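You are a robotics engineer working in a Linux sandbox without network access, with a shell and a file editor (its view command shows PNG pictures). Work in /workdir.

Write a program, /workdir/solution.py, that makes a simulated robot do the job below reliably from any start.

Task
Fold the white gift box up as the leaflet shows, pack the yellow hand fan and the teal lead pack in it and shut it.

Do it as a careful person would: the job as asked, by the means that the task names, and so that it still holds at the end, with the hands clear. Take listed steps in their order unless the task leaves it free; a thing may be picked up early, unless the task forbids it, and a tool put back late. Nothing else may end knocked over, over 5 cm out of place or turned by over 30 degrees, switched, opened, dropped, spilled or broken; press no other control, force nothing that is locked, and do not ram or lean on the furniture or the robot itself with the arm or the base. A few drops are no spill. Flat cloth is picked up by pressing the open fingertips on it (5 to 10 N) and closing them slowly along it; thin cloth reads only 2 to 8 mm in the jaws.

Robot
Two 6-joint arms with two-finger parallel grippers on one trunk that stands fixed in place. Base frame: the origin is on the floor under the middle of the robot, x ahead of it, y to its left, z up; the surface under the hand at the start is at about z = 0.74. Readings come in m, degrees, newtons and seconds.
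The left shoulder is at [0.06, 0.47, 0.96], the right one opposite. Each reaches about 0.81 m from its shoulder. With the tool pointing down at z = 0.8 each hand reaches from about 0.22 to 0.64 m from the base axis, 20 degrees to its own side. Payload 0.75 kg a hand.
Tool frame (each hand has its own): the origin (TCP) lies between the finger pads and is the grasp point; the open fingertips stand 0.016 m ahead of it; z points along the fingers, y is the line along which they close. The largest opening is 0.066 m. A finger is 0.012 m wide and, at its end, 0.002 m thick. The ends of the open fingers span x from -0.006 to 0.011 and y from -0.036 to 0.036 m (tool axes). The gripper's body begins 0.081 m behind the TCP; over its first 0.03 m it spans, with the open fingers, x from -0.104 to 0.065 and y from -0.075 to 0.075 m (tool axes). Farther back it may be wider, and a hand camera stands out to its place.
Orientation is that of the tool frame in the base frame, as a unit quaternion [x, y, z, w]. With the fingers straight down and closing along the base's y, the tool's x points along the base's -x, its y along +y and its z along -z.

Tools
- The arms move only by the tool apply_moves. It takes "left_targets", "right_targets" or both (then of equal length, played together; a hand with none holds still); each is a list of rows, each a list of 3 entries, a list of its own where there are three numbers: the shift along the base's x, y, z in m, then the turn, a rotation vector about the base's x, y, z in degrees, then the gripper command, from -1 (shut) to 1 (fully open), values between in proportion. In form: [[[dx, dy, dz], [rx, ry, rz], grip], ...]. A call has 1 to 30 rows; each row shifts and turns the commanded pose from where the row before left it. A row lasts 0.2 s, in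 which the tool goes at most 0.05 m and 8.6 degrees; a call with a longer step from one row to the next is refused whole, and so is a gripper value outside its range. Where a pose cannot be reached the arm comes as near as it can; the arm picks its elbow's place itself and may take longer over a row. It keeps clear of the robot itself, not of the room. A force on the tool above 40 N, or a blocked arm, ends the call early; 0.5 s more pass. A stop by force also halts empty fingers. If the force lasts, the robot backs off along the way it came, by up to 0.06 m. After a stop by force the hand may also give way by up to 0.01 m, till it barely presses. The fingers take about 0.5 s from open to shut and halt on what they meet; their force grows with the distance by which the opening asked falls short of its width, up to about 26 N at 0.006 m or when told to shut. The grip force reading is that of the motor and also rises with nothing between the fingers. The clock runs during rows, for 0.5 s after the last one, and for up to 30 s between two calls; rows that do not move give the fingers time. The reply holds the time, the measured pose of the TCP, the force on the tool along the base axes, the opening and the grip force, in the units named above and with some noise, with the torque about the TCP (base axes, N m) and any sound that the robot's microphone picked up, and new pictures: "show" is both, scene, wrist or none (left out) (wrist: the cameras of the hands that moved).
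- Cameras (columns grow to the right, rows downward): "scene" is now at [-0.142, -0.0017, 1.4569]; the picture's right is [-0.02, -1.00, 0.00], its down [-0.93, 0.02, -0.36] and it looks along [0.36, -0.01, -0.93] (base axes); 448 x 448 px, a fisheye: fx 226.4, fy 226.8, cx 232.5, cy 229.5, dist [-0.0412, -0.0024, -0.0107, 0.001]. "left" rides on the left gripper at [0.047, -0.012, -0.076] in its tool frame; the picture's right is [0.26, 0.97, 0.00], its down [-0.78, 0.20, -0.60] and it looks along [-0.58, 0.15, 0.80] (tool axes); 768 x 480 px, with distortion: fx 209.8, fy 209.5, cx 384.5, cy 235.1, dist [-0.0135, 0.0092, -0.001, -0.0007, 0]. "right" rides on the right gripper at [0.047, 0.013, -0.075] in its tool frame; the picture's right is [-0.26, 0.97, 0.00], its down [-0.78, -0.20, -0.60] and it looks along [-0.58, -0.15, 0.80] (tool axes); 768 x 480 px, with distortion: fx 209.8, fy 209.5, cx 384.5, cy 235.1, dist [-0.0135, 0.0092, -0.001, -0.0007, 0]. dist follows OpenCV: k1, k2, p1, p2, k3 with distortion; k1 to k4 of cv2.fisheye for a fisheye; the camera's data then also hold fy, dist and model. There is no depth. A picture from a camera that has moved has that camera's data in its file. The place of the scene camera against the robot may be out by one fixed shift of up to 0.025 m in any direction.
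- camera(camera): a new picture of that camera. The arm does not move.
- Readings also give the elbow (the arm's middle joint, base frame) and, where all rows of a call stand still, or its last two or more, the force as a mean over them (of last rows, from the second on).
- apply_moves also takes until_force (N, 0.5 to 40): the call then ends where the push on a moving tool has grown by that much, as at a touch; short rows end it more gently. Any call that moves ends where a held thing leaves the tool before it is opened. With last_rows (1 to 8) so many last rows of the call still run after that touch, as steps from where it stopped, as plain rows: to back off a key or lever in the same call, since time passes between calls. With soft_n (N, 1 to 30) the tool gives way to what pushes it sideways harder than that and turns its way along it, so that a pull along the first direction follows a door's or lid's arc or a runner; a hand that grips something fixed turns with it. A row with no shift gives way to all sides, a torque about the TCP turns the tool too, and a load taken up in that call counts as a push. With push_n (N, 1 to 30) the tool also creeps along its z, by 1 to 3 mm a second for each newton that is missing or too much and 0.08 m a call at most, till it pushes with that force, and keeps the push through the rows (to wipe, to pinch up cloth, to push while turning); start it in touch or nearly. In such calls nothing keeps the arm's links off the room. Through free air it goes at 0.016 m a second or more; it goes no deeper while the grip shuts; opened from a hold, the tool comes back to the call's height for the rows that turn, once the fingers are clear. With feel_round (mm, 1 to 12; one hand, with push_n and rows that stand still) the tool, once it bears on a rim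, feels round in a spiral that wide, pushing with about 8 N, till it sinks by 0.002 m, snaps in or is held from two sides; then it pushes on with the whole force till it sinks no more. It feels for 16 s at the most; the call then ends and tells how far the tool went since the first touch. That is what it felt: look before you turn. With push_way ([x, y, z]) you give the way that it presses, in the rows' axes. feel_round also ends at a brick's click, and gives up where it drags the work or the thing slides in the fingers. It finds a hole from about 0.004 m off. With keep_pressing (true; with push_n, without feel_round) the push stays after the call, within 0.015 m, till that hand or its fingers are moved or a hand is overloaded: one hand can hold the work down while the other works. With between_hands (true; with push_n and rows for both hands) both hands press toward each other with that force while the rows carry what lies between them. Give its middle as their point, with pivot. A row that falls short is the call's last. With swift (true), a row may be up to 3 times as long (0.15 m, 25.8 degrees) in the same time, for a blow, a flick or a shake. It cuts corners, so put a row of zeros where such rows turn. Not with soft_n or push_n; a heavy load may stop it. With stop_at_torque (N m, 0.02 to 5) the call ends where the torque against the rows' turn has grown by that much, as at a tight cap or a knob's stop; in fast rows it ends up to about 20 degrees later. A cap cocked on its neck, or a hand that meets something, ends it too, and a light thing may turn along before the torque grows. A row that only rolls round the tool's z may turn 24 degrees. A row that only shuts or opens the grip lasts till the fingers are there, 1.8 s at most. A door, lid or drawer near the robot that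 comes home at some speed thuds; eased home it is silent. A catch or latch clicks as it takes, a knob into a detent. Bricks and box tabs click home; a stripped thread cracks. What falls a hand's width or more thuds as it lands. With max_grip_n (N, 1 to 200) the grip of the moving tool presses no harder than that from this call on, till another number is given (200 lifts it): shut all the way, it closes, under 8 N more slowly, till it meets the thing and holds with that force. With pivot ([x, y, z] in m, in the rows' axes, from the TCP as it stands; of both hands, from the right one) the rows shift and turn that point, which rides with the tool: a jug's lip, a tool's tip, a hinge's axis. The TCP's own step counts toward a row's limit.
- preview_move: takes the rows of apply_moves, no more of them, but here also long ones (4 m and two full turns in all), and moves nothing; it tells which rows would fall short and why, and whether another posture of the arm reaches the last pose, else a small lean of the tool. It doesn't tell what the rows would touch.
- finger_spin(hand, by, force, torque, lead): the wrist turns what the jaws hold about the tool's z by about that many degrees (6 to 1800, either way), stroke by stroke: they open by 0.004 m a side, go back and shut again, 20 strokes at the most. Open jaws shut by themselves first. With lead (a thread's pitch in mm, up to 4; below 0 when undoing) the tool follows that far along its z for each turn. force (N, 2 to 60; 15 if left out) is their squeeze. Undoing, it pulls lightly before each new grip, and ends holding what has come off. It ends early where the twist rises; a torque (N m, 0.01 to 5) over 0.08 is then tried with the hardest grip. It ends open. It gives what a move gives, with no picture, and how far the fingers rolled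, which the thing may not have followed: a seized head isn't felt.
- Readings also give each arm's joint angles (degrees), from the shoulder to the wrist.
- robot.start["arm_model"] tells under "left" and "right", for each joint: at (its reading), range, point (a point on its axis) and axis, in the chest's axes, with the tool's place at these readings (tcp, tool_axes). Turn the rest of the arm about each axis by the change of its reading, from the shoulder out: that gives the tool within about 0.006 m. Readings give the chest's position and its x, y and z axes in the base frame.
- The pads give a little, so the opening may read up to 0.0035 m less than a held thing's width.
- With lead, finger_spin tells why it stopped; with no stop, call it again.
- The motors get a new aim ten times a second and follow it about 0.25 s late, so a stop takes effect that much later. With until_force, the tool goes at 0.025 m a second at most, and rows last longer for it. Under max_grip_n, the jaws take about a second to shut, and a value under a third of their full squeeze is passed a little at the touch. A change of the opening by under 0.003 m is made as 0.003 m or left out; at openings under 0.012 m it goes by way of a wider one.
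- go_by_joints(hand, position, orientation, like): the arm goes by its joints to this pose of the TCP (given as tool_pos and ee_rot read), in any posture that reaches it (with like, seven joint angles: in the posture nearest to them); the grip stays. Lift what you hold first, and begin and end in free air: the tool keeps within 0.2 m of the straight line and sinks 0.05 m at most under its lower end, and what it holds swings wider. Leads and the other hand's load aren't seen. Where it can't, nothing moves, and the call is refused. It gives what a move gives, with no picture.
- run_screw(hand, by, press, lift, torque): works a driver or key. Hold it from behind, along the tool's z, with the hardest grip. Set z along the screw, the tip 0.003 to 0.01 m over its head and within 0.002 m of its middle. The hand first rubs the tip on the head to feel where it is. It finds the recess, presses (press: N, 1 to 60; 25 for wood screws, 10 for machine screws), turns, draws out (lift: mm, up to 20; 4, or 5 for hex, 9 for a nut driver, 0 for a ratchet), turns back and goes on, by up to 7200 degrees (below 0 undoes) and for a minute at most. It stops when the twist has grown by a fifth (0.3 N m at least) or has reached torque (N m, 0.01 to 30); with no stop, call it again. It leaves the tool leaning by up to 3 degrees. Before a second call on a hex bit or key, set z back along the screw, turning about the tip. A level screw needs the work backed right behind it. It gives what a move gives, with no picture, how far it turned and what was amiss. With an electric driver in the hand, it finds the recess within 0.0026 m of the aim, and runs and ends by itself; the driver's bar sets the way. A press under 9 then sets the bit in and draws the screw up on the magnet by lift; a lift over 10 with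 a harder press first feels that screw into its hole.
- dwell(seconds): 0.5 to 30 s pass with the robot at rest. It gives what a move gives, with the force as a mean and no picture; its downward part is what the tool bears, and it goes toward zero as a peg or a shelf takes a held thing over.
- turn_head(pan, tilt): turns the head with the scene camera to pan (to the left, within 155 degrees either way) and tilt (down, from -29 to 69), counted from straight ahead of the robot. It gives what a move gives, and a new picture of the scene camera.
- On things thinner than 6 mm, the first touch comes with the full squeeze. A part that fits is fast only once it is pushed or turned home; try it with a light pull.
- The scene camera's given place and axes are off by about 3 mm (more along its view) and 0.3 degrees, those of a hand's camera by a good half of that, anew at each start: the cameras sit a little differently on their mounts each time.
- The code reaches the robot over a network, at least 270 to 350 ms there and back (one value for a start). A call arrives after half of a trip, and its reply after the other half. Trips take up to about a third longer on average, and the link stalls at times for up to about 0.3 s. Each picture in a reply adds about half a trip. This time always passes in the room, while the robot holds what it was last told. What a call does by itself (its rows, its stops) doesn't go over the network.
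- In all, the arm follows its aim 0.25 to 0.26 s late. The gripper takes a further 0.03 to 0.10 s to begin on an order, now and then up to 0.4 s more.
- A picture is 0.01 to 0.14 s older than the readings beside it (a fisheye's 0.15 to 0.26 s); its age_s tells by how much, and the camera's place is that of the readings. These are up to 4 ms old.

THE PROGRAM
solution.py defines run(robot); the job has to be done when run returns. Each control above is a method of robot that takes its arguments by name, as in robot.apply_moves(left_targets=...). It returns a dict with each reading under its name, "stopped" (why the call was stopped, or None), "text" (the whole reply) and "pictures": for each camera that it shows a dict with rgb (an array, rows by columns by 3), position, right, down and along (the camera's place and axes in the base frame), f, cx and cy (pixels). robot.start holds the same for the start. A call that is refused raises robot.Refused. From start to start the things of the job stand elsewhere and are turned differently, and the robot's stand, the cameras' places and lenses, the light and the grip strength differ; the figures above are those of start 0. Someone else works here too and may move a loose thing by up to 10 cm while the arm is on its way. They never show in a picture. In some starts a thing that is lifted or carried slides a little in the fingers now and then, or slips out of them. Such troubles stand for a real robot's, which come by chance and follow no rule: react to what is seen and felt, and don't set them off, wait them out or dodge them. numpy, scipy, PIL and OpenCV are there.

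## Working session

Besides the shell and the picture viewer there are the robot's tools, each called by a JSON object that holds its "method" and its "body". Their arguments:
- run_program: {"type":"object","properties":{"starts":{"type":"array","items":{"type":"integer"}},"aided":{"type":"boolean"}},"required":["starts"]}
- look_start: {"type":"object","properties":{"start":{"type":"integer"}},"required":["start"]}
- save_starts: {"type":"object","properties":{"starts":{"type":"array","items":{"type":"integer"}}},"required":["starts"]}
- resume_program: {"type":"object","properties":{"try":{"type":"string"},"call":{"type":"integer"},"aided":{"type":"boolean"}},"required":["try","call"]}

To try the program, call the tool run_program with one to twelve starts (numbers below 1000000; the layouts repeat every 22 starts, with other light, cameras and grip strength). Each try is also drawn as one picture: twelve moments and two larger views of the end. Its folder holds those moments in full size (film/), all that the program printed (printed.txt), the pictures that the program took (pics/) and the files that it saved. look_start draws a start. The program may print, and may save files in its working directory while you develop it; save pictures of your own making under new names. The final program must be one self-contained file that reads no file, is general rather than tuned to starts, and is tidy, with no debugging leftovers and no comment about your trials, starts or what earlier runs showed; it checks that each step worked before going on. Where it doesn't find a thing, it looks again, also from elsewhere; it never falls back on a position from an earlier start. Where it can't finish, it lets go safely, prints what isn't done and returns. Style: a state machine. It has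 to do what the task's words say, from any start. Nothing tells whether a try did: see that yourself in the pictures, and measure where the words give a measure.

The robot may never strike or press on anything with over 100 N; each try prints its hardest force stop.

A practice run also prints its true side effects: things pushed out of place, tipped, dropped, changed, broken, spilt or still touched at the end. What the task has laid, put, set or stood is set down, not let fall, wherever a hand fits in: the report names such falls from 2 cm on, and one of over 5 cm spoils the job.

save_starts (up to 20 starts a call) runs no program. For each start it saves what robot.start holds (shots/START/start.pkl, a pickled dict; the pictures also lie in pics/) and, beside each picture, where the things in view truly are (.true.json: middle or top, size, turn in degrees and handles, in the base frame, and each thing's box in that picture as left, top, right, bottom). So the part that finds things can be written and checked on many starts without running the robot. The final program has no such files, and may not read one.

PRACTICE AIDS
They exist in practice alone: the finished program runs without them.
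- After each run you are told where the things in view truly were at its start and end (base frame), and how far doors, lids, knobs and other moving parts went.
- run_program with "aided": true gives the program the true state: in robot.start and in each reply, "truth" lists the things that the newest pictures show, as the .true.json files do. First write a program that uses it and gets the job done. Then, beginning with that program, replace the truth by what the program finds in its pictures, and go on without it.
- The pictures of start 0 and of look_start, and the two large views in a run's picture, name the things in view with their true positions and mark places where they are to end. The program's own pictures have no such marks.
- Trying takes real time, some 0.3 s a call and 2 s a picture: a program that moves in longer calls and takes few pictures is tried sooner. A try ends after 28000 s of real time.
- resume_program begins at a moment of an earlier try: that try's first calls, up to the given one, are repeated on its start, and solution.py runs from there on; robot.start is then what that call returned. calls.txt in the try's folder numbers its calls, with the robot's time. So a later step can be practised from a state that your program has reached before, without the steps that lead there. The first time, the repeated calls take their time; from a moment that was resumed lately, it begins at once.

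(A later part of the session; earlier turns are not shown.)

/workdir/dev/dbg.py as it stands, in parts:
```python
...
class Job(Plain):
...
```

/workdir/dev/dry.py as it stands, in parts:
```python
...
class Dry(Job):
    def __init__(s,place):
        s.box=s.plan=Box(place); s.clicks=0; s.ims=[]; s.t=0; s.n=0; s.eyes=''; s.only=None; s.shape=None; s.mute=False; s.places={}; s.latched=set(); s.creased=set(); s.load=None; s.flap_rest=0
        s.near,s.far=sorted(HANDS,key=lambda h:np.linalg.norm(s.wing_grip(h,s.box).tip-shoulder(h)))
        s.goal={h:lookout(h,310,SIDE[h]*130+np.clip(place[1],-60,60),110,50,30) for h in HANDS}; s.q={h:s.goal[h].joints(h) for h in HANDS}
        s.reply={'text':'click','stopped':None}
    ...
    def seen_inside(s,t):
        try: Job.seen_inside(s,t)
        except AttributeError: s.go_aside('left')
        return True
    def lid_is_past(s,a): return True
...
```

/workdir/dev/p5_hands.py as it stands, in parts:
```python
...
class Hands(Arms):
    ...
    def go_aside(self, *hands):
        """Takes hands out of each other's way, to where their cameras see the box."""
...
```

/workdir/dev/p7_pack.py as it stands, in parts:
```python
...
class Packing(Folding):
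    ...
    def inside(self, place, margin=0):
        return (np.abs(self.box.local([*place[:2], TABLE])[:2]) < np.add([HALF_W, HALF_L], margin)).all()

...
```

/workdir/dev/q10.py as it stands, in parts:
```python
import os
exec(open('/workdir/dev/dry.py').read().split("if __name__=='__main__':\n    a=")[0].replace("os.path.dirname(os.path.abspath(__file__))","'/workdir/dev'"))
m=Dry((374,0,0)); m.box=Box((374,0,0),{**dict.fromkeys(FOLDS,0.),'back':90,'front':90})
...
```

```bash
cd /workdir; cat dev/p8_lid.py
```

```text
# ---------------------------------------------------------------- shutting
# The left hand works the lid while the right one holds the box. Lid angles here are counted from the table behind
# the box: 90 is upright and 180 shut. The lid has no catch: the spring of the flap against the front wall holds it.

LID_HINGE, LID = np.array([HALF_W, 0, HEIGHT + CARD / 2]), 104.5
STAND = np.array([374.0, 0, 0])
WING_GAP = {'left': 5, 'right': 9}      # the left wing is to lean in and stop the flap, the right one to clear the fan
SHUT = {'lid': 90, 'flap': 90}
UNTUCKED = {'lid': 38, 'flap': 50}      # how the lid springs back if it was pressed with the flap outside


def springs_back_to(angle):
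    """The fold that a crease keeps after it was bent to this angle."""
    return 0.58 * (angle - 13)


class Shutting(Packing):

    def __init__(self, robot):
        super().__init__(robot)
        self.flap_rest = 0.0    # the flap's fold when it is free; the cameras make it out poorly over the box

    def lid_frames(self, lid, flap=0, box=None):
        return (box or self.box).but({'lid': lid - 90, 'flap': flap}).frames()

    def wing_jaws(self, hand, lid, y, gap, under=0, box=None):
        """The jaws astride the lid and a wing from the side, with one finger that far under the lid."""
        return self.at(hand, [188, y, -CARD / 2 - under], -Y, UP, gap, -1, frame=self.lid_frames(lid, box=box)['lid'])

    def flap_grip(self, lid, flap, gap=0, out=0):
        return self.at('left', [271, 95 + out, 0], -Y, UP, gap, frame=self.lid_frames(lid, flap)['flap'])

    def astride(self, point, tool, finger, force):
        """Open jaws over the edge between lid and flap, with the front (1) or the rear (-1) fingertip at the point."""
        along = arc(0, X, tool, 1) * cos(27) - Y * sin(27)
        pose = self.at('left', point - 22 * Y + 2.8 * UP, along, arc(0, X, tool - 90, 1), OPEN, finger, force)
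        return within_reach('left', pose, about=pose.axes[:, 1])

    def on_flap(self, lid, flap, reach, push=0):
        inward = arc(0, X, lid + flap + 90, 1)
        point = arc(arc(LID_HINGE, X, lid, LID), X, lid + flap, reach) - inward * CARD / 2
        return self.astride(point, 270, 1, inward * push)

    def on_lid(self, lid, tool, reach, push=0):
        inward = arc(0, X, lid + 90, 1)
        return self.astride(arc(LID_HINGE, X, lid, reach) - inward * CARD / 2, tool, -1, inward * push)

    def roof_angles(self):
        """The lid's angle and the flap's fold, from the two fingertips that squeeze them."""
        def touching(hinge, tip):
            x, _, z = tip - hinge
            return atan2(z, x) % 360 + atan2(2.7, np.hypot(x, z))

        pose = self.pose('left')
        tips = [self.box.local(pose.tip + s * pose.axes[:, 1] * pose.gap / 2) for s in (1, -1)]
        front, rear = sorted(tips, key=lambda tip: tip[0])
        lid = touching(LID_HINGE, rear)
        return lid, touching(arc(LID_HINGE, X, lid, LID), front) - lid

    def fold_wings(self):
        """Squeezes both wings onto the lid, sets the box square by them, and raises the lid."""
        def clamp(hand, lid, box=None):
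            return self.wing_jaws(hand, lid, 84, WING_GAP[hand], box=box)

        self.confirm()
        lid = self.box.folds['lid'] + 90
        self.plan = self.box.but({'lid': -36}, STAND)
        self.travel({hand: self.wing_jaws(hand, lid, 160, 58, 14) for hand in HANDS})
        move = partial(self.move, sliding=True)
        move({hand: [self.wing_jaws(hand, lid, 104, 58, 14), self.wing_jaws(hand, lid + 10, 84, 44),
                     clamp(hand, max(lid, 22))] for hand in HANDS}, step=10, rest=3)
        stages = self.box.on_the_way(STAND, 4)
        move({hand: [clamp(hand, 22, box) for box in stages] for hand in HANDS}, step=6, turn=2, rest=1)
        move({hand: [clamp(hand, angle, self.plan) for angle in (33, 44, 55)] for hand in HANDS}, step=8, rest=1)
        self.box = self.plan
        self.unclamp_wing('left')
        self.box.folds.update({'left wing': 100, 'right wing': 160})
        self.look(['scene', 'left'], place_doubt=(6, 6, 3), folds={'lid': 5})
        self.box.folds['right wing'] = 90
        if abs(self.box.folds['lid'] + 36) > 15:
            raise Trouble('the lid has not come up')

    def unclamp_wing(self, hand):
        leaving = [self.wing_jaws(hand, 55, *at) for at in ((84, 44, 3), (112, 50, 6), (160, 50, 6))]
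        self.move({hand: leaving}, step=8, sliding=True)

    def hold_rim(self):
        """Presses the right side wall down by its front end, with fingers so steep that the wing slides past them."""
        rim = self.at('right', [-45, 109, HEIGHT + 6.5], lean(45), -X)
        above = self.at('right', [-30, 140, 170], lean(30), -X)
        self.move({'right': [above, rim.but(self.mirror('right') @ [0, 15, 25]), rim.but(10 * UP)]}, rest=1)
        self.settle('right')
        self.move({'right': [rim, rim.but(force=-11 * UP)]}, step=4, rest=1)

    def check_rim(self):
        if self.goal['right'].tip[2] - self.pose('right').tip[2] > 10:
            raise Trouble('the right hand has slipped off the rim')

    def swing_lid(self):
        """Takes the lid over by the flap, and swings it over the box while creasing the flap."""
        grip = partial(self.flap_grip, self.box.folds['lid'] + 90, self.flap_rest)
        self.move({'left': grip(60, 60)}, rest=1)
        self.settle('left')
        self.move({'left': [grip(60), grip()]}, step=12, rest=3)
        self.check_pinch('left', 'flap')
        self.plan = self.box.but({'lid': 0})
        if self.goal['right'].gap < OPEN:
            self.unclamp_wing('right')
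        self.hold_rim()
        for lid, flap in ((70, max(self.flap_rest, 20)), (86, 50), (99, 77), (107, 101), (99, 76), (93, 59)):
            self.move({'left': self.flap_grip(lid, flap)}, step=10, rest=1)
            self.flap_rest = self.plan.folds['flap'] = max(self.flap_rest, springs_back_to(flap))
            self.check_pinch('left', 'flap')
            self.check_rim()
        self.move({'left': [self.flap_grip(92, 55, 50, out) for out in (0, 45)]}, step=15, rest=1)
        self.box = self.plan

    def tuck_flap(self):
        """Squeezes flap and lid together till the flap clears the front wall, and lowers the flap into the box."""
        self.look(CAMERAS, place_doubt=(5, 5, 2), folds={'lid': 5, 'flap': 5})
        rest = np.array([self.box.folds['lid'] + 90, self.box.folds['flap']])
        self.plan = self.box.but(SHUT)
        first = self.on_flap(*rest, 49)
        over = [within_reach('left', first.but(height * UP), about=first.axes[:, 1]) for height in (35, 18)]
        self.move({'left': [self.goal['left'].but(60 * UP), *over]}, rest=1)
        self.settle('left')
        self.move({'left': first}, step=6)
        for *angles, reach, push in ((90, 52, 50, 0.2), (100, 54, 51, 0.4), (109, 60, 52, 0.7),
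                                     (115, 71, 53, 1.1), (118, 85, 53, 1.7), (119, 100, 54, 2.1)):
            self.move({'left': self.on_flap(*np.maximum(angles, rest), reach, push)}, step=6, rest=1, sliding=True)
            self.check_rim()
        self.squeeze_roof()
        self.move({'left': self.stance('left').but(force=self.box.axes @ [0.3, 0, -1.2])}, sliding=True)
        self.lower_roof(9)
        rim = self.goal['right'].but(force=(0, 0, 0))
        self.move({'right': [rim, rim.but(self.mirror('right') @ [0, 40, 30])]}, step=15, sliding=True)
        if not self.lower_roof(14):
            raise Trouble('the lid is stuck')
        pushing = [self.on_lid(153, 288, 62, 1.5), self.on_lid(158, 280, 75, 1.5)]
        self.move({'left': pushing}, step=6, rest=1, sliding=True, max_grip_n=200)

    def squeeze_roof(self):
        """Closes the jaws on lid and flap, but not so far that the flap would lose the spring that holds the lid."""
        for gap in (54, 50, 46, 42):
            self.move({'left': self.goal['left'].but(gap=gap)}, rest=3, sliding=True, max_grip_n=6)
            if self.roof_angles()[1] > 120:
                break
        if self.roof_angles()[1] < 105:
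            raise Trouble('the flap is not folded far enough to clear the front wall')

    def lower_roof(self, lag):
        """Turns the squeezed lid and flap down, and says if the flap got in before the hand was lag mm behind."""
        for _ in range(10):
            if self.roof_angles()[0] > 145:
                return True
            if self.pose('left').tip[2] - self.goal['left'].tip[2] > lag:
                break
            lowered = self.goal['left'].turned(self.box.point(*LID_HINGE), -4.5 * self.box.axes @ Y)
            self.move({'left': lowered}, step=6, rest=1, sliding=True)
        return False

    def press_lid(self):
        """Presses the lid shut, and sees that it stays so."""
        self.plan = self.box.but(SHUT)
        for stage in ((165, 275, 80, 1.5), (175, 272, 80, 2), (180, 270, 80, 4), (180, 270, 80, 10)):
            self.move({'left': self.on_lid(*stage)}, step=6, rest=1, sliding=True)
            if self.pose('left').tip[2] - self.goal['left'].tip[2] > 15:
                raise Trouble('the lid does not go down')
        self.call('dwell', seconds=3)
        self.move({'left': self.goal['left'].but(60 * UP, force=(0, 0, 0))}, step=10, rest=2)
        self.go_aside(*HANDS)
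        self.inspect(HANDS, ['lid'])
        if self.box.folds['lid'] < 55 or not self.lid_is_past(174):
            self.box, self.plan = self.box.but(SHUT), self.box.but(UNTUCKED)
            raise Trouble('the lid has sprung open')

    def lid_is_past(self, angle):
        """Looks from behind the box whether the mat shows anywhere that the lid would hide at this angle."""
        def mat_shows(lid):
            R, t = self.lid_frames(lid)['lid']
            edge = np.linspace([233, -80, 0], [233, 40, 0], 30) @ R.T + t
            return is_mat(view.colours(view.pixels(edge)[None])).mean() > 0.85

        x, y, _ = self.box.place
        self.travel({'left': within_reach('left', lookout('left', x + 60, y + 75, 130, 150))})
        view = self.view('left')
        self.go_aside('left')
        return any(map(mat_shows, range(angle, 180)))

    def return_to_lid(self):
        """Picks the state to go on from by how the lid stands, and puts the hands where that state needs them."""
        lid = self.box.folds['lid'] + 90
        if lid > 145 or lid > 115 and self.lid_is_past(165):
            self.travel({'left': self.on_lid(145, 275, 80)})
            return 'press the lid shut'
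        self.box.folds['flap'] = self.flap_rest
        if lid > 65:
            self.travel({'left': self.flap_grip(lid, self.flap_rest, 60, 60)})
            return 'swing the lid over'
        return 'fold the wings in'
```

```bash
cd /workdir; python3 - <<'E'
f='dev/dry.py'; s=open(f).read()
s=s.replace("s.load=None; s.flap_rest=0","s.load=None; s.flap_rest=0; s.relaid=Counter()")
s=s.replace("        try: Job.seen_inside(s,t)\n        except AttributeError: s.go_aside('left')\n        return True","        if t in s.places and not s.inside(s.places[t]): return False\n        try: Job.seen_inside(s,t)\n        except AttributeError: s.go_aside('left')\n        return True")
open(f,'w').write(s)
E
sed -n 60,100p dev/dry.py | cut -c1-260; dev/dall 2,14 "pack the" 2>&1 | tail -20
```

```text
                        hits+=[(h[0]+a,b,d) for a,b,d in near(S[h],ROOM,22) if not(b=='table' and(a[0]=='f' or d>12))]
                        if free: hits+=[(h[0]+a,b,d) for a,b,d in near(S[h],B,3) if not(a[0]=='f' and b=='floor')]
                    for a,b,d in hits: W[a+'/'+b]=min(W.get(a+'/'+b,99),d)
        s.t+=0.9+rest*.2
        for h in HANDS if not s.mute else():
            for a,b,d in near(hand_solids(s.goal[h],h),B,5):
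                if os.environ.get('F') and(a[0]!='f' or a=='fore'): W[h[0]+a+'/'+b]=d
        if W and not s.mute: print(' ',s.n,tag,str(W).replace("'",'').replace('array',''))
        if(s.only is None and not free) or s.n in(s.only or()): s.ims+=[draw(s.shape if s.shape and not free else s.box,s.goal,s.box.axes@EYES[e],text='%d %s'%(s.n,tag),size=(260,240),scale=.6) for e in s.eyes if not s.mute]
        if free: s.shape=None
        return True
if __name__=='__main__':
    a=sys.argv[1]
    for place in LAY if a=='all' else [LAY[int(i)] for i in a.split(',')]:
        m=Dry(place); m.true=dict(zip((HAND_FAN,LEAD_PACK),np.array(TH[LAY.index(place)],float))); m.eyes=sys.argv[3] if len(sys.argv)>3 else ''; print(LAY.index(place),place)
        if len(sys.argv)>4: m.only=list(map(int,sys.argv[4:]))
        names=still_to_do('clear the table'); loud=sys.argv[2].split(',')
        for k,name in enumerate(names):
            m.mute=not any(w in name for w in loud); STATES[name][0](m)
            if not any(w in n for w in loud for n in names[k+1:]): break
    print('time',round(m.t))
    if m.ims: sheet(m.ims,5 if len(m.eyes)==1 else 6 if len(m.eyes)==3 else 4)
2 (312, 18, 4)
14 (254, 22, 5)
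```

```bash
cd /workdir; ./mr b1
```

```text
(no output)
```

{"method": "run_program", "body": {"starts": [254,255,256,257,258,259,260,261,262,263,264,265], "aided": true}}

```text
start 254: the program ran to its end; ended at 751 s after 348 calls; force stops 0; side effects: none; picture: runs/103_start254/film.png
truly, at the start (base frame, m): white gift box middle [0.318, 0.058, 0.741], turned -96.0 degrees; yellow hand fan middle [0.437, 0.383, 0.774], turned 13.0 degrees; white gift box inside top [0.322, 0.057, 0.742], turned -96.0 degrees; teal lead pack middle [0.57, -0.195, 0.751], turned 61.0 degrees; white gift box left outer wall middle [0.333, 0.213, 0.741], turned to -0.0 degrees (shut 90.0, open 0.0); white gift box left front ear middle [0.243, 0.206, 0.741], turned to -0.0 degrees (shut 90.0, open 0.0); white gift box left wall top middle [0.337, 0.253, 0.741], turned to 0.0 degrees (shut 90.0, open 0.0); white gift box left back ear middle [0.421, 0.188, 0.741], turned to 0.0 degrees (shut 90.0, open 0.0); white gift box left inner wall middle [0.341, 0.292, 0.741], turned to 0.0 degrees (shut 90.0, open 0.0); white gift box front wall middle [0.228, 0.067, 0.741], turned to -0.0 degrees (shut 90.0, open 0.0); white gift box back wall middle [0.409, 0.049, 0.741], turned to -0.0 degrees (shut 90.0, open 0.0); white gift box left lid wing middle [0.511, 0.178, 0.741], turned to 0.0 degrees (shut 90.0, open 0.0); white gift box lid middle [0.498, 0.04, 0.741], turned to -0.0 degrees (shut 90.0, open 0.0); white gift box right front ear middle [0.215, -0.072, 0.741], turned to -0.0 degrees (shut 90.0, open 0.0); white gift box right outer wall middle [0.302, -0.097, 0.741], turned to -0.0 degrees (shut 90.0, open 0.0); white gift box right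 back ear middle [0.393, -0.09, 0.741], turned to 0.0 degrees (shut 90.0, open 0.0)
truly, at the end (base frame, m): white gift box middle [0.369, -0.009, 0.741], turned -92.0 degrees; white gift box right wall top middle [0.365, -0.126, 0.816], turned to 96.3 degrees (shut 90.0, open 0.0); white gift box left wall top middle [0.372, 0.107, 0.816], turned to 87.0 degrees (shut 90.0, open 0.0); white gift box right lid wing middle [0.366, -0.117, 0.786], turned to 95.0 degrees (shut 90.0, open 0.0); white gift box right outer wall middle [0.365, -0.128, 0.779], turned to 89.7 degrees (shut 90.0, open 0.0); white gift box right inner wall middle [0.365, -0.123, 0.779], turned to 83.1 degrees (shut 90.0, open 0.0); white gift box left outer wall middle [0.372, 0.109, 0.779], turned to 89.7 degrees (shut 90.0, open 0.0); white gift box left lid wing middle [0.373, 0.095, 0.786], turned to 101.4 degrees (shut 90.0, open 0.0); white gift box left inner wall middle [0.372, 0.104, 0.779], turned to 92.4 degrees (shut 90.0, open 0.0); white gift box lid middle [0.368, -0.009, 0.814], turned to 91.2 degrees (shut 90.0, open 0.0); white gift box back wall middle [0.421, -0.011, 0.779], turned to 91.0 degrees (shut 90.0, open 0.0); white gift box front wall middle [0.315, -0.008, 0.778], turned to 89.3 degrees (shut 90.0, open 0.0); white gift box tuck flap middle [0.317, -0.008, 0.777], turned to 88.4 degrees (shut 90.0, open 0.0); gift box leaflet middle [0.757, 0.068, 0.873], turned -89.0 degrees
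truly, parts that move: white gift box left outer wall turns from 90 (shut) to 0 (open) degrees: -0 at the start, -0 to 90.1 on the way, 89.7 at the end; white gift box left front ear turns from 90 (shut) to 0 (open) degrees: -0 at the start, -75.9 to 162.5 on the way, 89.5 at the end; white gift box left wall top turns from 90 (shut) to 0 (open) degrees: 0 at the start, -1.5 to 92 on the way, 87 at the end; white gift box left back ear turns from 90 (shut) to 0 (open) degrees: 0 at the start, -68.8 to 156.1 on the way, 89.5 at the end; white gift box left inner wall turns from 90 (shut) to 0 (open) degrees: 0 at the start, 0 to 110 on the way, 92.4 at the end; white gift box front wall turns from 90 (shut) to 0 (open) degrees: -0 at the start, -0 to 164 on the way, 89.3 at the end; white gift box back wall turns from 90 (shut) to 0 (open) degrees: -0 at the start, -0 to 163.9 on the way, 91 at the end; white gift box left lid wing turns from 90 (shut) to 0 (open) degrees: 0 at the start, 0 to 172 on the way, 101.4 at the end
Done: the box is folded, packed and shut.
n348 real 1003 (369, -9, -2.0, 0) lid=91

start 255: the program ran to its end; ended at 782 s after 348 calls; force stops 1, the hardest at 40 N; side effects: none; picture: runs/103_start255/film.png
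truly, at the start (base frame, m): white gift box middle [0.332, -0.047, 0.741], turned -90.0 degrees; yellow hand fan middle [0.507, 0.245, 0.774], turned -12.0 degrees; white gift box inside top [0.336, -0.047, 0.742], turned -90.0 degrees; teal lead pack middle [0.48, -0.331, 0.751], turned 77.0 degrees; white gift box right back ear middle [0.421, -0.187, 0.741], turned to 0.0 degrees (shut 90.0, open 0.0); white gift box right lid wing middle [0.512, -0.185, 0.741], turned to 0.0 degrees (shut 90.0, open 0.0); white gift box right inner wall middle [0.332, -0.282, 0.741], turned to 0.0 degrees (shut 90.0, open 0.0); white gift box right wall top middle [0.332, -0.243, 0.741], turned to 0.0 degrees (shut 90.0, open 0.0); white gift box right outer wall middle [0.332, -0.203, 0.741], turned to -0.0 degrees (shut 90.0, open 0.0); white gift box left front ear middle [0.242, 0.093, 0.741], turned to -0.0 degrees (shut 90.0, open 0.0); white gift box left outer wall middle [0.332, 0.109, 0.741], turned to -0.0 degrees (shut 90.0, open 0.0); white gift box left wall top middle [0.332, 0.149, 0.741], turned to 0.0 degrees (shut 90.0, open 0.0); white gift box right front ear middle [0.242, -0.187, 0.741], turned to -0.0 degrees (shut 90.0, open 0.0); white gift box left inner wall middle [0.332, 0.188, 0.741], turned to 0.0 degrees (shut 90.0, open 0.0); white gift box back wall middle [0.423, -0.047, 0.741], turned to -0.0 degrees (shut 90.0, open 0.0); white gift box front wall middle [0.241, -0.047, 0.741], turned to -0.0 degrees (shut 90.0, open 0.0)
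truly, at the end (base frame, m): white gift box middle [0.386, -0.002, 0.741], turned -89.0 degrees; white gift box right wall top middle [0.388, -0.118, 0.816], turned to 96.3 degrees (shut 90.0, open 0.0); white gift box left wall top middle [0.384, 0.114, 0.816], turned to 85.9 degrees (shut 90.0, open 0.0); white gift box right lid wing middle [0.389, -0.108, 0.786], turned to 98.0 degrees (shut 90.0, open 0.0); white gift box right outer wall middle [0.388, -0.121, 0.779], turned to 89.7 degrees (shut 90.0, open 0.0); white gift box right inner wall middle [0.388, -0.116, 0.779], turned to 83.1 degrees (shut 90.0, open 0.0); white gift box left outer wall middle [0.384, 0.116, 0.779], turned to 89.7 degrees (shut 90.0, open 0.0); white gift box left lid wing middle [0.385, 0.102, 0.786], turned to 100.7 degrees (shut 90.0, open 0.0); white gift box left inner wall middle [0.384, 0.111, 0.779], turned to 93.5 degrees (shut 90.0, open 0.0); white gift box lid middle [0.386, -0.002, 0.814], turned to 91.5 degrees (shut 90.0, open 0.0); white gift box back wall middle [0.439, -0.001, 0.779], turned to 90.8 degrees (shut 90.0, open 0.0); white gift box front wall middle [0.332, -0.003, 0.778], turned to 89.4 degrees (shut 90.0, open 0.0); white gift box tuck flap middle [0.334, -0.003, 0.777], turned to 88.2 degrees (shut 90.0, open 0.0); gift box leaflet middle [0.762, -0.01, 0.873], turned -90.0 degrees
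truly, parts that move: white gift box right back ear turns from 90 (shut) to 0 (open) degrees: 0 at the start, -73.3 to 153.1 on the way, 89.5 at the end; white gift box right lid wing turns from 90 (shut) to 0 (open) degrees: 0 at the start, 0 to 172 on the way, 98 at the end; white gift box right inner wall turns from 90 (shut) to 0 (open) degrees: 0 at the start, -0.1 to 106.7 on the way, 83.1 at the end; white gift box right wall top turns from 90 (shut) to 0 (open) degrees: 0 at the start, -3.7 to 97.1 on the way, 96.3 at the end; white gift box right outer wall turns from 90 (shut) to 0 (open) degrees: -0 at the start, -0.1 to 90.3 on the way, 89.7 at the end; white gift box left front ear turns from 90 (shut) to 0 (open) degrees: -0 at the start, -75.7 to 163.3 on the way, 89.5 at the end; white gift box left outer wall turns from 90 (shut) to 0 (open) degrees: -0 at the start, -0.5 to 90.3 on the way, 89.7 at the end; white gift box left wall top turns from 90 (shut) to 0 (open) degrees: 0 at the start, 0 to 89.3 on the way, 85.9 at the end
Done: the box is folded, packed and shut.
n348 real 1030 (386, -2, 1.0, 0) lid=92

start 256: the program ran to its end; ended at 793 s after 357 calls; force stops 1, the hardest at 40 N; side effects: none; picture: runs/103_start256/film.png
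truly, at the start (base frame, m): white gift box middle [0.254, 0.021, 0.741], turned -85.0 degrees; yellow hand fan middle [0.25, 0.371, 0.774], turned 147.0 degrees; white gift box inside top [0.258, 0.022, 0.742], turned -85.0 degrees; teal lead pack middle [0.374, -0.389, 0.751], turned -11.0 degrees; white gift box right back ear middle [0.355, -0.11, 0.741], turned to 0.0 degrees (shut 90.0, open 0.0); white gift box left lid wing middle [0.422, 0.175, 0.741], turned to 0.0 degrees (shut 90.0, open 0.0); white gift box left back ear middle [0.331, 0.168, 0.741], turned to 0.0 degrees (shut 90.0, open 0.0); white gift box right outer wall middle [0.268, -0.134, 0.741], turned to -0.0 degrees (shut 90.0, open 0.0); white gift box right wall top middle [0.271, -0.174, 0.741], turned to 0.0 degrees (shut 90.0, open 0.0); white gift box right lid wing middle [0.446, -0.1, 0.741], turned to 0.0 degrees (shut 90.0, open 0.0); white gift box right inner wall middle [0.275, -0.213, 0.741], turned to 0.0 degrees (shut 90.0, open 0.0); white gift box back wall middle [0.345, 0.029, 0.741], turned to -0.0 degrees (shut 90.0, open 0.0); white gift box left wall top middle [0.237, 0.217, 0.741], turned to 0.0 degrees (shut 90.0, open 0.0); white gift box left outer wall middle [0.24, 0.177, 0.741], turned to -0.0 degrees (shut 90.0, open 0.0); white gift box left inner wall middle [0.234, 0.256, 0.741], turned to 0.0 degrees (shut 90.0, open 0.0); white gift box right front ear middle [0.177, -0.125, 0.741], turned to -0.0 degrees (shut 90.0, open 0.0)
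truly, at the end (base frame, m): white gift box right wall top middle [0.381, -0.118, 0.816], turned to 91.5 degrees (shut 90.0, open 0.0); white gift box left wall top middle [0.384, 0.115, 0.816], turned to 88.7 degrees (shut 90.0, open 0.0); white gift box right lid wing middle [0.382, -0.108, 0.786], turned to 96.4 degrees (shut 90.0, open 0.0); white gift box right outer wall middle [0.381, -0.12, 0.779], turned to 89.7 degrees (shut 90.0, open 0.0); white gift box left outer wall middle [0.384, 0.117, 0.779], turned to 89.7 degrees (shut 90.0, open 0.0); white gift box right inner wall middle [0.381, -0.115, 0.779], turned to 88.4 degrees (shut 90.0, open 0.0); white gift box left lid wing middle [0.385, 0.103, 0.786], turned to 101.5 degrees (shut 90.0, open 0.0); white gift box left inner wall middle [0.384, 0.112, 0.779], turned to 90.7 degrees (shut 90.0, open 0.0); white gift box lid middle [0.382, -0.001, 0.814], turned to 91.4 degrees (shut 90.0, open 0.0); white gift box back wall middle [0.435, -0.002, 0.779], turned to 90.8 degrees (shut 90.0, open 0.0); white gift box front wall middle [0.328, -0.001, 0.778], turned to 89.4 degrees (shut 90.0, open 0.0); gift box leaflet middle [0.712, -0.028, 0.873], turned -93.0 degrees
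truly, parts that move: white gift box right back ear turns from 90 (shut) to 0 (open) degrees: 0 at the start, -71.8 to 152.7 on the way, 89.5 at the end; white gift box left lid wing turns from 90 (shut) to 0 (open) degrees: 0 at the start, 0 to 172 on the way, 101.5 at the end; white gift box left back ear turns from 90 (shut) to 0 (open) degrees: 0 at the start, -71.8 to 153.9 on the way, 89.5 at the end; white gift box right outer wall turns from 90 (shut) to 0 (open) degrees: -0 at the start, -0.3 to 90.3 on the way, 89.7 at the end; white gift box right wall top turns from 90 (shut) to 0 (open) degrees: 0 at the start, -0.1 to 97.5 on the way, 91.5 at the end; white gift box right lid wing turns from 90 (shut) to 0 (open) degrees: 0 at the start, 0 to 172 on the way, 96.4 at the end; white gift box right inner wall turns from 90 (shut) to 0 (open) degrees: 0 at the start, -0.1 to 107.4 on the way, 88.4 at the end; white gift box back wall turns from 90 (shut) to 0 (open) degrees: -0 at the start, -0 to 164.6 on the way, 90.8 at the end
Done: the box is folded, packed and shut.
n357 real 1036 (382, -1, -1.0, 0) lid=91

start 257: the program ran to its end; ended at 774 s after 337 calls; force stops 0; side effects: none; picture: runs/103_start257/film.png
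truly, at the start (base frame, m): white gift box middle [0.297, -0.046, 0.741], turned -88.0 degrees; yellow hand fan middle [0.504, 0.304, 0.774], turned -79.0 degrees; white gift box inside top [0.301, -0.046, 0.742], turned -88.0 degrees; teal lead pack middle [0.413, -0.484, 0.751], turned 146.0 degrees; white gift box right back ear middle [0.391, -0.183, 0.741], turned to 0.0 degrees (shut 90.0, open 0.0); white gift box left back ear middle [0.382, 0.097, 0.741], turned to 0.0 degrees (shut 90.0, open 0.0); white gift box right outer wall middle [0.302, -0.202, 0.741], turned to -0.0 degrees (shut 90.0, open 0.0); white gift box left outer wall middle [0.292, 0.11, 0.741], turned to -0.0 degrees (shut 90.0, open 0.0); white gift box right wall top middle [0.304, -0.242, 0.741], turned to 0.0 degrees (shut 90.0, open 0.0); white gift box left wall top middle [0.291, 0.15, 0.741], turned to 0.0 degrees (shut 90.0, open 0.0); white gift box right inner wall middle [0.305, -0.281, 0.741], turned to 0.0 degrees (shut 90.0, open 0.0); white gift box back wall middle [0.388, -0.043, 0.741], turned to -0.0 degrees (shut 90.0, open 0.0); white gift box right lid wing middle [0.483, -0.178, 0.741], turned to 0.0 degrees (shut 90.0, open 0.0); white gift box left lid wing middle [0.473, 0.098, 0.741], turned to 0.0 degrees (shut 90.0, open 0.0); white gift box left inner wall middle [0.289, 0.189, 0.741], turned to 0.0 degrees (shut 90.0, open 0.0); white gift box left front ear middle [0.203, 0.091, 0.741], turned to -0.0 degrees (shut 90.0, open 0.0)
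truly, at the end (base frame, m): white gift box middle [0.374, -0.01, 0.741], turned -94.0 degrees; white gift box right wall top middle [0.366, -0.126, 0.816], turned to 96.6 degrees (shut 90.0, open 0.0); white gift box left wall top middle [0.382, 0.106, 0.816], turned to 86.8 degrees (shut 90.0, open 0.0); white gift box right lid wing middle [0.368, -0.115, 0.786], turned to 99.1 degrees (shut 90.0, open 0.0); white gift box right outer wall middle [0.366, -0.128, 0.779], turned to 89.7 degrees (shut 90.0, open 0.0); white gift box right inner wall middle [0.366, -0.123, 0.779], turned to 82.8 degrees (shut 90.0, open 0.0); white gift box left outer wall middle [0.382, 0.108, 0.779], turned to 89.7 degrees (shut 90.0, open 0.0); white gift box left lid wing middle [0.382, 0.094, 0.786], turned to 100.5 degrees (shut 90.0, open 0.0); white gift box left inner wall middle [0.382, 0.103, 0.779], turned to 92.6 degrees (shut 90.0, open 0.0); white gift box lid middle [0.374, -0.01, 0.814], turned to 91.3 degrees (shut 90.0, open 0.0); white gift box back wall middle [0.427, -0.014, 0.779], turned to 91.0 degrees (shut 90.0, open 0.0); white gift box front wall middle [0.32, -0.006, 0.778], turned to 89.3 degrees (shut 90.0, open 0.0); white gift box tuck flap middle [0.322, -0.007, 0.777], turned to 88.4 degrees (shut 90.0, open 0.0); gift box leaflet middle [0.767, -0.139, 0.873], turned -91.0 degrees
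truly, parts that move: white gift box right back ear turns from 90 (shut) to 0 (open) degrees: 0 at the start, -72 to 152.7 on the way, 89.5 at the end; white gift box left back ear turns from 90 (shut) to 0 (open) degrees: 0 at the start, -72 to 154.1 on the way, 89.5 at the end; white gift box right outer wall turns from 90 (shut) to 0 (open) degrees: -0 at the start, -0.3 to 90.3 on the way, 89.7 at the end; white gift box left outer wall turns from 90 (shut) to 0 (open) degrees: -0 at the start, -0.3 to 90.3 on the way, 89.7 at the end; white gift box right wall top turns from 90 (shut) to 0 (open) degrees: 0 at the start, -3.3 to 97.1 on the way, 96.6 at the end; white gift box left wall top turns from 90 (shut) to 0 (open) degrees: 0 at the start, -3.4 to 92.4 on the way, 86.8 at the end; white gift box right inner wall turns from 90 (shut) to 0 (open) degrees: 0 at the start, 0 to 106.2 on the way, 82.8 at the end; white gift box back wall turns from 90 (shut) to 0 (open) degrees: -0 at the start, -0 to 164.3 on the way, 91 at the end
Done: the box is folded, packed and shut.
n337 real 1017 (374, -10, -4.0, 0) lid=91

start 258: the program ran to its end; ended at 798 s after 357 calls; force stops 0; side effects: none; picture: runs/103_start258/film.png
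truly, at the start (base frame, m): white gift box middle [0.283, -0.063, 0.741], turned -94.0 degrees; yellow hand fan middle [0.38, 0.341, 0.774], turned -58.0 degrees; white gift box inside top [0.287, -0.063, 0.742], turned -94.0 degrees; teal lead pack middle [0.405, -0.329, 0.751], turned -14.0 degrees; white gift box right back ear middle [0.362, -0.208, 0.741], turned to 0.0 degrees (shut 90.0, open 0.0); white gift box right outer wall middle [0.272, -0.218, 0.741], turned to -0.0 degrees (shut 90.0, open 0.0); white gift box right lid wing middle [0.454, -0.213, 0.741], turned to 0.0 degrees (shut 90.0, open 0.0); white gift box right wall top middle [0.269, -0.258, 0.741], turned to 0.0 degrees (shut 90.0, open 0.0); white gift box right inner wall middle [0.267, -0.297, 0.741], turned to 0.0 degrees (shut 90.0, open 0.0); white gift box back wall middle [0.374, -0.069, 0.741], turned to -0.0 degrees (shut 90.0, open 0.0); white gift box lid middle [0.463, -0.075, 0.741], turned to -0.0 degrees (shut 90.0, open 0.0); white gift box right front ear middle [0.184, -0.196, 0.741], turned to -0.0 degrees (shut 90.0, open 0.0); white gift box left outer wall middle [0.294, 0.093, 0.741], turned to -0.0 degrees (shut 90.0, open 0.0); white gift box left wall top middle [0.296, 0.133, 0.741], turned to 0.0 degrees (shut 90.0, open 0.0); white gift box left front ear middle [0.203, 0.083, 0.741], turned to -0.0 degrees (shut 90.0, open 0.0); white gift box left back ear middle [0.381, 0.07, 0.741], turned to 0.0 degrees (shut 90.0, open 0.0)
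truly, at the end (base frame, m): white gift box middle [0.39, -0.015, 0.741], turned -93.0 degrees; white gift box right wall top middle [0.383, -0.131, 0.816], turned to 96.7 degrees (shut 90.0, open 0.0); white gift box left wall top middle [0.397, 0.101, 0.816], turned to 87.7 degrees (shut 90.0, open 0.0); white gift box right lid wing middle [0.385, -0.121, 0.786], turned to 97.3 degrees (shut 90.0, open 0.0); white gift box right outer wall middle [0.383, -0.133, 0.779], turned to 89.7 degrees (shut 90.0, open 0.0); white gift box right inner wall middle [0.384, -0.128, 0.779], turned to 82.7 degrees (shut 90.0, open 0.0); white gift box left outer wall middle [0.397, 0.103, 0.779], turned to 89.7 degrees (shut 90.0, open 0.0); white gift box left lid wing middle [0.397, 0.089, 0.786], turned to 100.5 degrees (shut 90.0, open 0.0); white gift box left inner wall middle [0.396, 0.098, 0.779], turned to 91.7 degrees (shut 90.0, open 0.0); white gift box lid middle [0.39, -0.015, 0.814], turned to 91.4 degrees (shut 90.0, open 0.0); white gift box back wall middle [0.443, -0.018, 0.779], turned to 90.8 degrees (shut 90.0, open 0.0); white gift box front wall middle [0.336, -0.012, 0.778], turned to 89.4 degrees (shut 90.0, open 0.0); gift box leaflet middle [0.724, -0.032, 0.873], turned -90.0 degrees; manual carton middle [0.7, -0.5, 0.795], turned -88.0 degrees
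truly, parts that move: white gift box right back ear turns from 90 (shut) to 0 (open) degrees: 0 at the start, -72.5 to 153.1 on the way, 89.5 at the end; white gift box right outer wall turns from 90 (shut) to 0 (open) degrees: -0 at the start, -0 to 90.3 on the way, 89.7 at the end; white gift box right lid wing turns from 90 (shut) to 0 (open) degrees: 0 at the start, 0 to 172 on the way, 97.3 at the end; white gift box right wall top turns from 90 (shut) to 0 (open) degrees: 0 at the start, -3.4 to 100.1 on the way, 96.7 at the end; white gift box right inner wall turns from 90 (shut) to 0 (open) degrees: 0 at the start, -1.1 to 106.6 on the way, 82.7 at the end; white gift box back wall turns from 90 (shut) to 0 (open) degrees: -0 at the start, -0 to 164.6 on the way, 90.8 at the end; white gift box lid turns from 90 (shut) to 0 (open) degrees: -0 at the start, -140 to 91.5 on the way, 91.4 at the end; white gift box right front ear turns from 90 (shut) to 0 (open) degrees: -0 at the start, -73.1 to 167.7 on the way, 89.5 at the end
Done: the box is folded, packed and shut.
n357 real 1048 (390, -15, -3.0, 0) lid=91

start 259: the program ran to its end; ended at 821 s after 373 calls; force stops 0; side effects: none; picture: runs/103_start259/film.png
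truly, at the start (base frame, m): white gift box middle [0.281, 0.018, 0.741], turned -100.0 degrees; yellow hand fan middle [0.514, 0.338, 0.774], turned -45.0 degrees; white gift box inside top [0.285, 0.018, 0.742], turned -100.0 degrees; teal lead pack middle [0.49, -0.234, 0.751], turned 69.0 degrees; white gift box left back ear middle [0.393, 0.141, 0.741], turned to 0.0 degrees (shut 90.0, open 0.0); white gift box left wall top middle [0.314, 0.211, 0.741], turned to 0.0 degrees (shut 90.0, open 0.0); white gift box left outer wall middle [0.307, 0.172, 0.741], turned to -0.0 degrees (shut 90.0, open 0.0); white gift box left inner wall middle [0.321, 0.25, 0.741], turned to 0.0 degrees (shut 90.0, open 0.0); white gift box left lid wing middle [0.483, 0.124, 0.741], turned to 0.0 degrees (shut 90.0, open 0.0); white gift box left front ear middle [0.217, 0.171, 0.741], turned to -0.0 degrees (shut 90.0, open 0.0); white gift box back wall middle [0.371, 0.003, 0.741], turned to -0.0 degrees (shut 90.0, open 0.0); white gift box lid middle [0.459, -0.012, 0.741], turned to -0.0 degrees (shut 90.0, open 0.0); white gift box front wall middle [0.192, 0.034, 0.741], turned to -0.0 degrees (shut 90.0, open 0.0); white gift box tuck flap middle [0.545, -0.027, 0.741], turned to -0.0 degrees (shut 90.0, open 0.0); white gift box right back ear middle [0.345, -0.135, 0.741], turned to 0.0 degrees (shut 90.0, open 0.0); gift box leaflet middle [0.715, 0.006, 0.873], turned -92.0 degrees
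truly, at the end (base frame, m): white gift box middle [0.379, -0.007, 0.741], turned -91.0 degrees; white gift box right wall top middle [0.377, -0.123, 0.816], turned to 96.2 degrees (shut 90.0, open 0.0); white gift box left wall top middle [0.381, 0.109, 0.816], turned to 90.2 degrees (shut 90.0, open 0.0); white gift box right lid wing middle [0.379, -0.113, 0.786], turned to 97.8 degrees (shut 90.0, open 0.0); white gift box right outer wall middle [0.377, -0.126, 0.779], turned to 89.7 degrees (shut 90.0, open 0.0); white gift box left lid wing middle [0.382, 0.098, 0.786], turned to 98.8 degrees (shut 90.0, open 0.0); white gift box right inner wall middle [0.377, -0.121, 0.779], turned to 83.2 degrees (shut 90.0, open 0.0); white gift box left outer wall middle [0.381, 0.111, 0.779], turned to 89.7 degrees (shut 90.0, open 0.0); white gift box left inner wall middle [0.381, 0.106, 0.779], turned to 89.3 degrees (shut 90.0, open 0.0); white gift box lid middle [0.379, -0.007, 0.814], turned to 91.5 degrees (shut 90.0, open 0.0); white gift box back wall middle [0.432, -0.008, 0.779], turned to 90.8 degrees (shut 90.0, open 0.0); white gift box front wall middle [0.325, -0.006, 0.778], turned to 89.4 degrees (shut 90.0, open 0.0); white gift box tuck flap middle [0.327, -0.006, 0.777], turned to 88.2 degrees (shut 90.0, open 0.0); gift box leaflet middle [0.715, 0.006, 0.873], turned -92.0 degrees; manual carton middle [0.7, -0.5, 0.795], turned -88.0 degrees
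truly, parts that move: white gift box left back ear turns from 90 (shut) to 0 (open) degrees: 0 at the start, -74.8 to 153 on the way, 89.5 at the end; white gift box left wall top turns from 90 (shut) to 0 (open) degrees: 0 at the start, -1.6 to 96.5 on the way, 90.2 at the end; white gift box left outer wall turns from 90 (shut) to 0 (open) degrees: -0 at the start, -0.5 to 90.2 on the way, 89.7 at the end; white gift box left inner wall turns from 90 (shut) to 0 (open) degrees: 0 at the start, 0 to 106.4 on the way, 89.3 at the end; white gift box left lid wing turns from 90 (shut) to 0 (open) degrees: 0 at the start, 0 to 172 on the way, 98.8 at the end; white gift box left front ear turns from 90 (shut) to 0 (open) degrees: -0 at the start, -76.2 to 162.2 on the way, 89.5 at the end; white gift box back wall turns from 90 (shut) to 0 (open) degrees: -0 at the start, -0 to 165.5 on the way, 90.8 at the end; white gift box lid turns from 90 (shut) to 0 (open) degrees: -0 at the start, -140 to 91.5 on the way, 91.5 at the end
Done: the box is folded, packed and shut.
n373 real 1075 (379, -7, -1.0, 0) lid=92

start 260: the program ran to its end; ended at 847 s after 372 calls; force stops 0; side effects: none; picture: runs/103_start260/film.png
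truly, at the start (base frame, m): white gift box middle [0.287, -0.013, 0.741], turned -96.0 degrees; yellow hand fan middle [0.45, 0.432, 0.774], turned -149.0 degrees; white gift box inside top [0.291, -0.013, 0.742], turned -96.0 degrees; teal lead pack middle [0.424, -0.341, 0.751], turned 107.0 degrees; white gift box left back ear middle [0.392, 0.116, 0.741], turned to 0.0 degrees (shut 90.0, open 0.0); white gift box left wall top middle [0.31, 0.182, 0.741], turned to 0.0 degrees (shut 90.0, open 0.0); white gift box left inner wall middle [0.314, 0.221, 0.741], turned to 0.0 degrees (shut 90.0, open 0.0); white gift box left outer wall middle [0.305, 0.142, 0.741], turned to -0.0 degrees (shut 90.0, open 0.0); white gift box left lid wing middle [0.483, 0.104, 0.741], turned to 0.0 degrees (shut 90.0, open 0.0); white gift box left front ear middle [0.215, 0.136, 0.741], turned to -0.0 degrees (shut 90.0, open 0.0); white gift box right back ear middle [0.36, -0.162, 0.741], turned to 0.0 degrees (shut 90.0, open 0.0); white gift box right outer wall middle [0.27, -0.168, 0.741], turned to -0.0 degrees (shut 90.0, open 0.0); white gift box back wall middle [0.378, -0.023, 0.741], turned to -0.0 degrees (shut 90.0, open 0.0); white gift box right wall top middle [0.265, -0.207, 0.741], turned to 0.0 degrees (shut 90.0, open 0.0); white gift box right inner wall middle [0.261, -0.246, 0.741], turned to 0.0 degrees (shut 90.0, open 0.0); white gift box right lid wing middle [0.452, -0.171, 0.741], turned to 0.0 degrees (shut 90.0, open 0.0)
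truly, at the end (base frame, m): white gift box middle [0.379, -0.001, 0.741], turned -92.0 degrees; white gift box right wall top middle [0.374, -0.117, 0.816], turned to 96.6 degrees (shut 90.0, open 0.0); white gift box left wall top middle [0.384, 0.115, 0.816], turned to 88.0 degrees (shut 90.0, open 0.0); white gift box right lid wing middle [0.376, -0.108, 0.786], turned to 96.2 degrees (shut 90.0, open 0.0); white gift box right outer wall middle [0.374, -0.119, 0.779], turned to 89.7 degrees (shut 90.0, open 0.0); white gift box right inner wall middle [0.374, -0.114, 0.779], turned to 82.8 degrees (shut 90.0, open 0.0); white gift box left outer wall middle [0.384, 0.118, 0.779], turned to 89.7 degrees (shut 90.0, open 0.0); white gift box left lid wing middle [0.385, 0.104, 0.786], turned to 100.9 degrees (shut 90.0, open 0.0); white gift box left inner wall middle [0.384, 0.112, 0.779], turned to 91.4 degrees (shut 90.0, open 0.0); white gift box lid middle [0.379, -0.001, 0.814], turned to 91.4 degrees (shut 90.0, open 0.0); white gift box back wall middle [0.432, -0.003, 0.779], turned to 90.8 degrees (shut 90.0, open 0.0); white gift box front wall middle [0.325, 0.001, 0.778], turned to 89.4 degrees (shut 90.0, open 0.0); white gift box tuck flap middle [0.327, 0.001, 0.777], turned to 88.2 degrees (shut 90.0, open 0.0); gift box leaflet middle [0.724, 0.039, 0.873], turned -90.0 degrees; manual carton middle [0.7, -0.45, 0.795], turned -88.0 degrees
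truly, parts that move: white gift box left back ear turns from 90 (shut) to 0 (open) degrees: 0 at the start, -73.2 to 153.4 on the way, 89.5 at the end; white gift box left wall top turns from 90 (shut) to 0 (open) degrees: 0 at the start, -2.1 to 95.2 on the way, 88 at the end; white gift box left inner wall turns from 90 (shut) to 0 (open) degrees: 0 at the start, -0.6 to 104.2 on the way, 91.4 at the end; white gift box left outer wall turns from 90 (shut) to 0 (open) degrees: -0 at the start, -0.6 to 90.3 on the way, 89.7 at the end; white gift box left lid wing turns from 90 (shut) to 0 (open) degrees: 0 at the start, 0 to 172 on the way, 100.9 at the end; white gift box left front ear turns from 90 (shut) to 0 (open) degrees: -0 at the start, -75.7 to 163 on the way, 89.5 at the end; white gift box right back ear turns from 90 (shut) to 0 (open) degrees: 0 at the start, -73.2 to 153.8 on the way, 89.5 at the end; white gift box right outer wall turns from 90 (shut) to 0 (open) degrees: -0 at the start, -0 to 90.3 on the way, 89.7 at the end
Done: the box is folded, packed and shut.
n372 real 1112 (379, -1, -2.0, 0) lid=91

start 261: the program ran to its end; ended at 810 s after 365 calls; force stops 0; side effects: none; picture: runs/103_start261/film.png
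truly, at the start (base frame, m): white gift box middle [0.329, -0.056, 0.741], turned -66.0 degrees; yellow hand fan middle [0.431, 0.339, 0.774], turned 126.0 degrees; white gift box inside top [0.333, -0.054, 0.742], turned -66.0 degrees; teal lead pack middle [0.32, -0.406, 0.751], turned 152.0 degrees; white gift box right front ear middle [0.306, -0.22, 0.741], turned to -0.0 degrees (shut 90.0, open 0.0); white gift box right outer wall middle [0.394, -0.198, 0.741], turned to -0.0 degrees (shut 90.0, open 0.0); white gift box right wall top middle [0.41, -0.234, 0.741], turned to 0.0 degrees (shut 90.0, open 0.0); white gift box right inner wall middle [0.427, -0.27, 0.741], turned to 0.0 degrees (shut 90.0, open 0.0); white gift box left back ear middle [0.353, 0.108, 0.741], turned to 0.0 degrees (shut 90.0, open 0.0); white gift box left outer wall middle [0.265, 0.086, 0.741], turned to -0.0 degrees (shut 90.0, open 0.0); white gift box right back ear middle [0.468, -0.146, 0.741], turned to 0.0 degrees (shut 90.0, open 0.0); white gift box left wall top middle [0.248, 0.122, 0.741], turned to 0.0 degrees (shut 90.0, open 0.0); white gift box left lid wing middle [0.437, 0.145, 0.741], turned to 0.0 degrees (shut 90.0, open 0.0); white gift box left inner wall middle [0.232, 0.158, 0.741], turned to 0.0 degrees (shut 90.0, open 0.0); white gift box front wall middle [0.247, -0.094, 0.741], turned to -0.0 degrees (shut 90.0, open 0.0); white gift box back wall middle [0.412, -0.018, 0.741], turned to -0.0 degrees (shut 90.0, open 0.0)
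truly, at the end (base frame, m): white gift box left wall top middle [0.38, 0.12, 0.816], turned to 86.8 degrees (shut 90.0, open 0.0); white gift box right wall top middle [0.381, -0.113, 0.816], turned to 89.0 degrees (shut 90.0, open 0.0); white gift box left outer wall middle [0.379, 0.122, 0.779], turned to 89.7 degrees (shut 90.0, open 0.0); white gift box left lid wing middle [0.381, 0.108, 0.786], turned to 102.6 degrees (shut 90.0, open 0.0); white gift box left inner wall middle [0.38, 0.117, 0.779], turned to 92.7 degrees (shut 90.0, open 0.0); white gift box right lid wing middle [0.382, -0.104, 0.786], turned to 95.0 degrees (shut 90.0, open 0.0); white gift box right outer wall middle [0.381, -0.115, 0.779], turned to 89.7 degrees (shut 90.0, open 0.0); white gift box right inner wall middle [0.381, -0.11, 0.779], turned to 90.4 degrees (shut 90.0, open 0.0); white gift box lid middle [0.38, 0.004, 0.814], turned to 91.5 degrees (shut 90.0, open 0.0); white gift box back wall middle [0.433, 0.004, 0.779], turned to 90.8 degrees (shut 90.0, open 0.0); white gift box front wall middle [0.326, 0.003, 0.778], turned to 89.4 degrees (shut 90.0, open 0.0); gift box leaflet middle [0.77, 0.021, 0.873], turned -90.0 degrees
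truly, parts that move: white gift box right front ear turns from 90 (shut) to 0 (open) degrees: -0 at the start, -72.9 to 164.4 on the way, 89.5 at the end; white gift box right outer wall turns from 90 (shut) to 0 (open) degrees: -0 at the start, -0.1 to 90.3 on the way, 89.7 at the end; white gift box right wall top turns from 90 (shut) to 0 (open) degrees: 0 at the start, -0.6 to 92.1 on the way, 89 at the end; white gift box right inner wall turns from 90 (shut) to 0 (open) degrees: 0 at the start, -0.1 to 96.7 on the way, 90.4 at the end; white gift box left back ear turns from 90 (shut) to 0 (open) degrees: 0 at the start, -76.9 to 152.1 on the way, 89.5 at the end; white gift box left outer wall turns from 90 (shut) to 0 (open) degrees: -0 at the start, -0 to 90 on the way, 89.7 at the end; white gift box right back ear turns from 90 (shut) to 0 (open) degrees: 0 at the start, -76.9 to 156.3 on the way, 89.5 at the end; white gift box left wall top turns from 90 (shut) to 0 (open) degrees: 0 at the start, -1 to 92.9 on the way, 86.8 at the end
Done: the box is folded, packed and shut.
n365 real 1079 (380, 4, 0.0, 0) lid=92

start 262: the program ran to its end; ended at 808 s after 342 calls; force stops 0; side effects: none; picture: runs/103_start262/film.png
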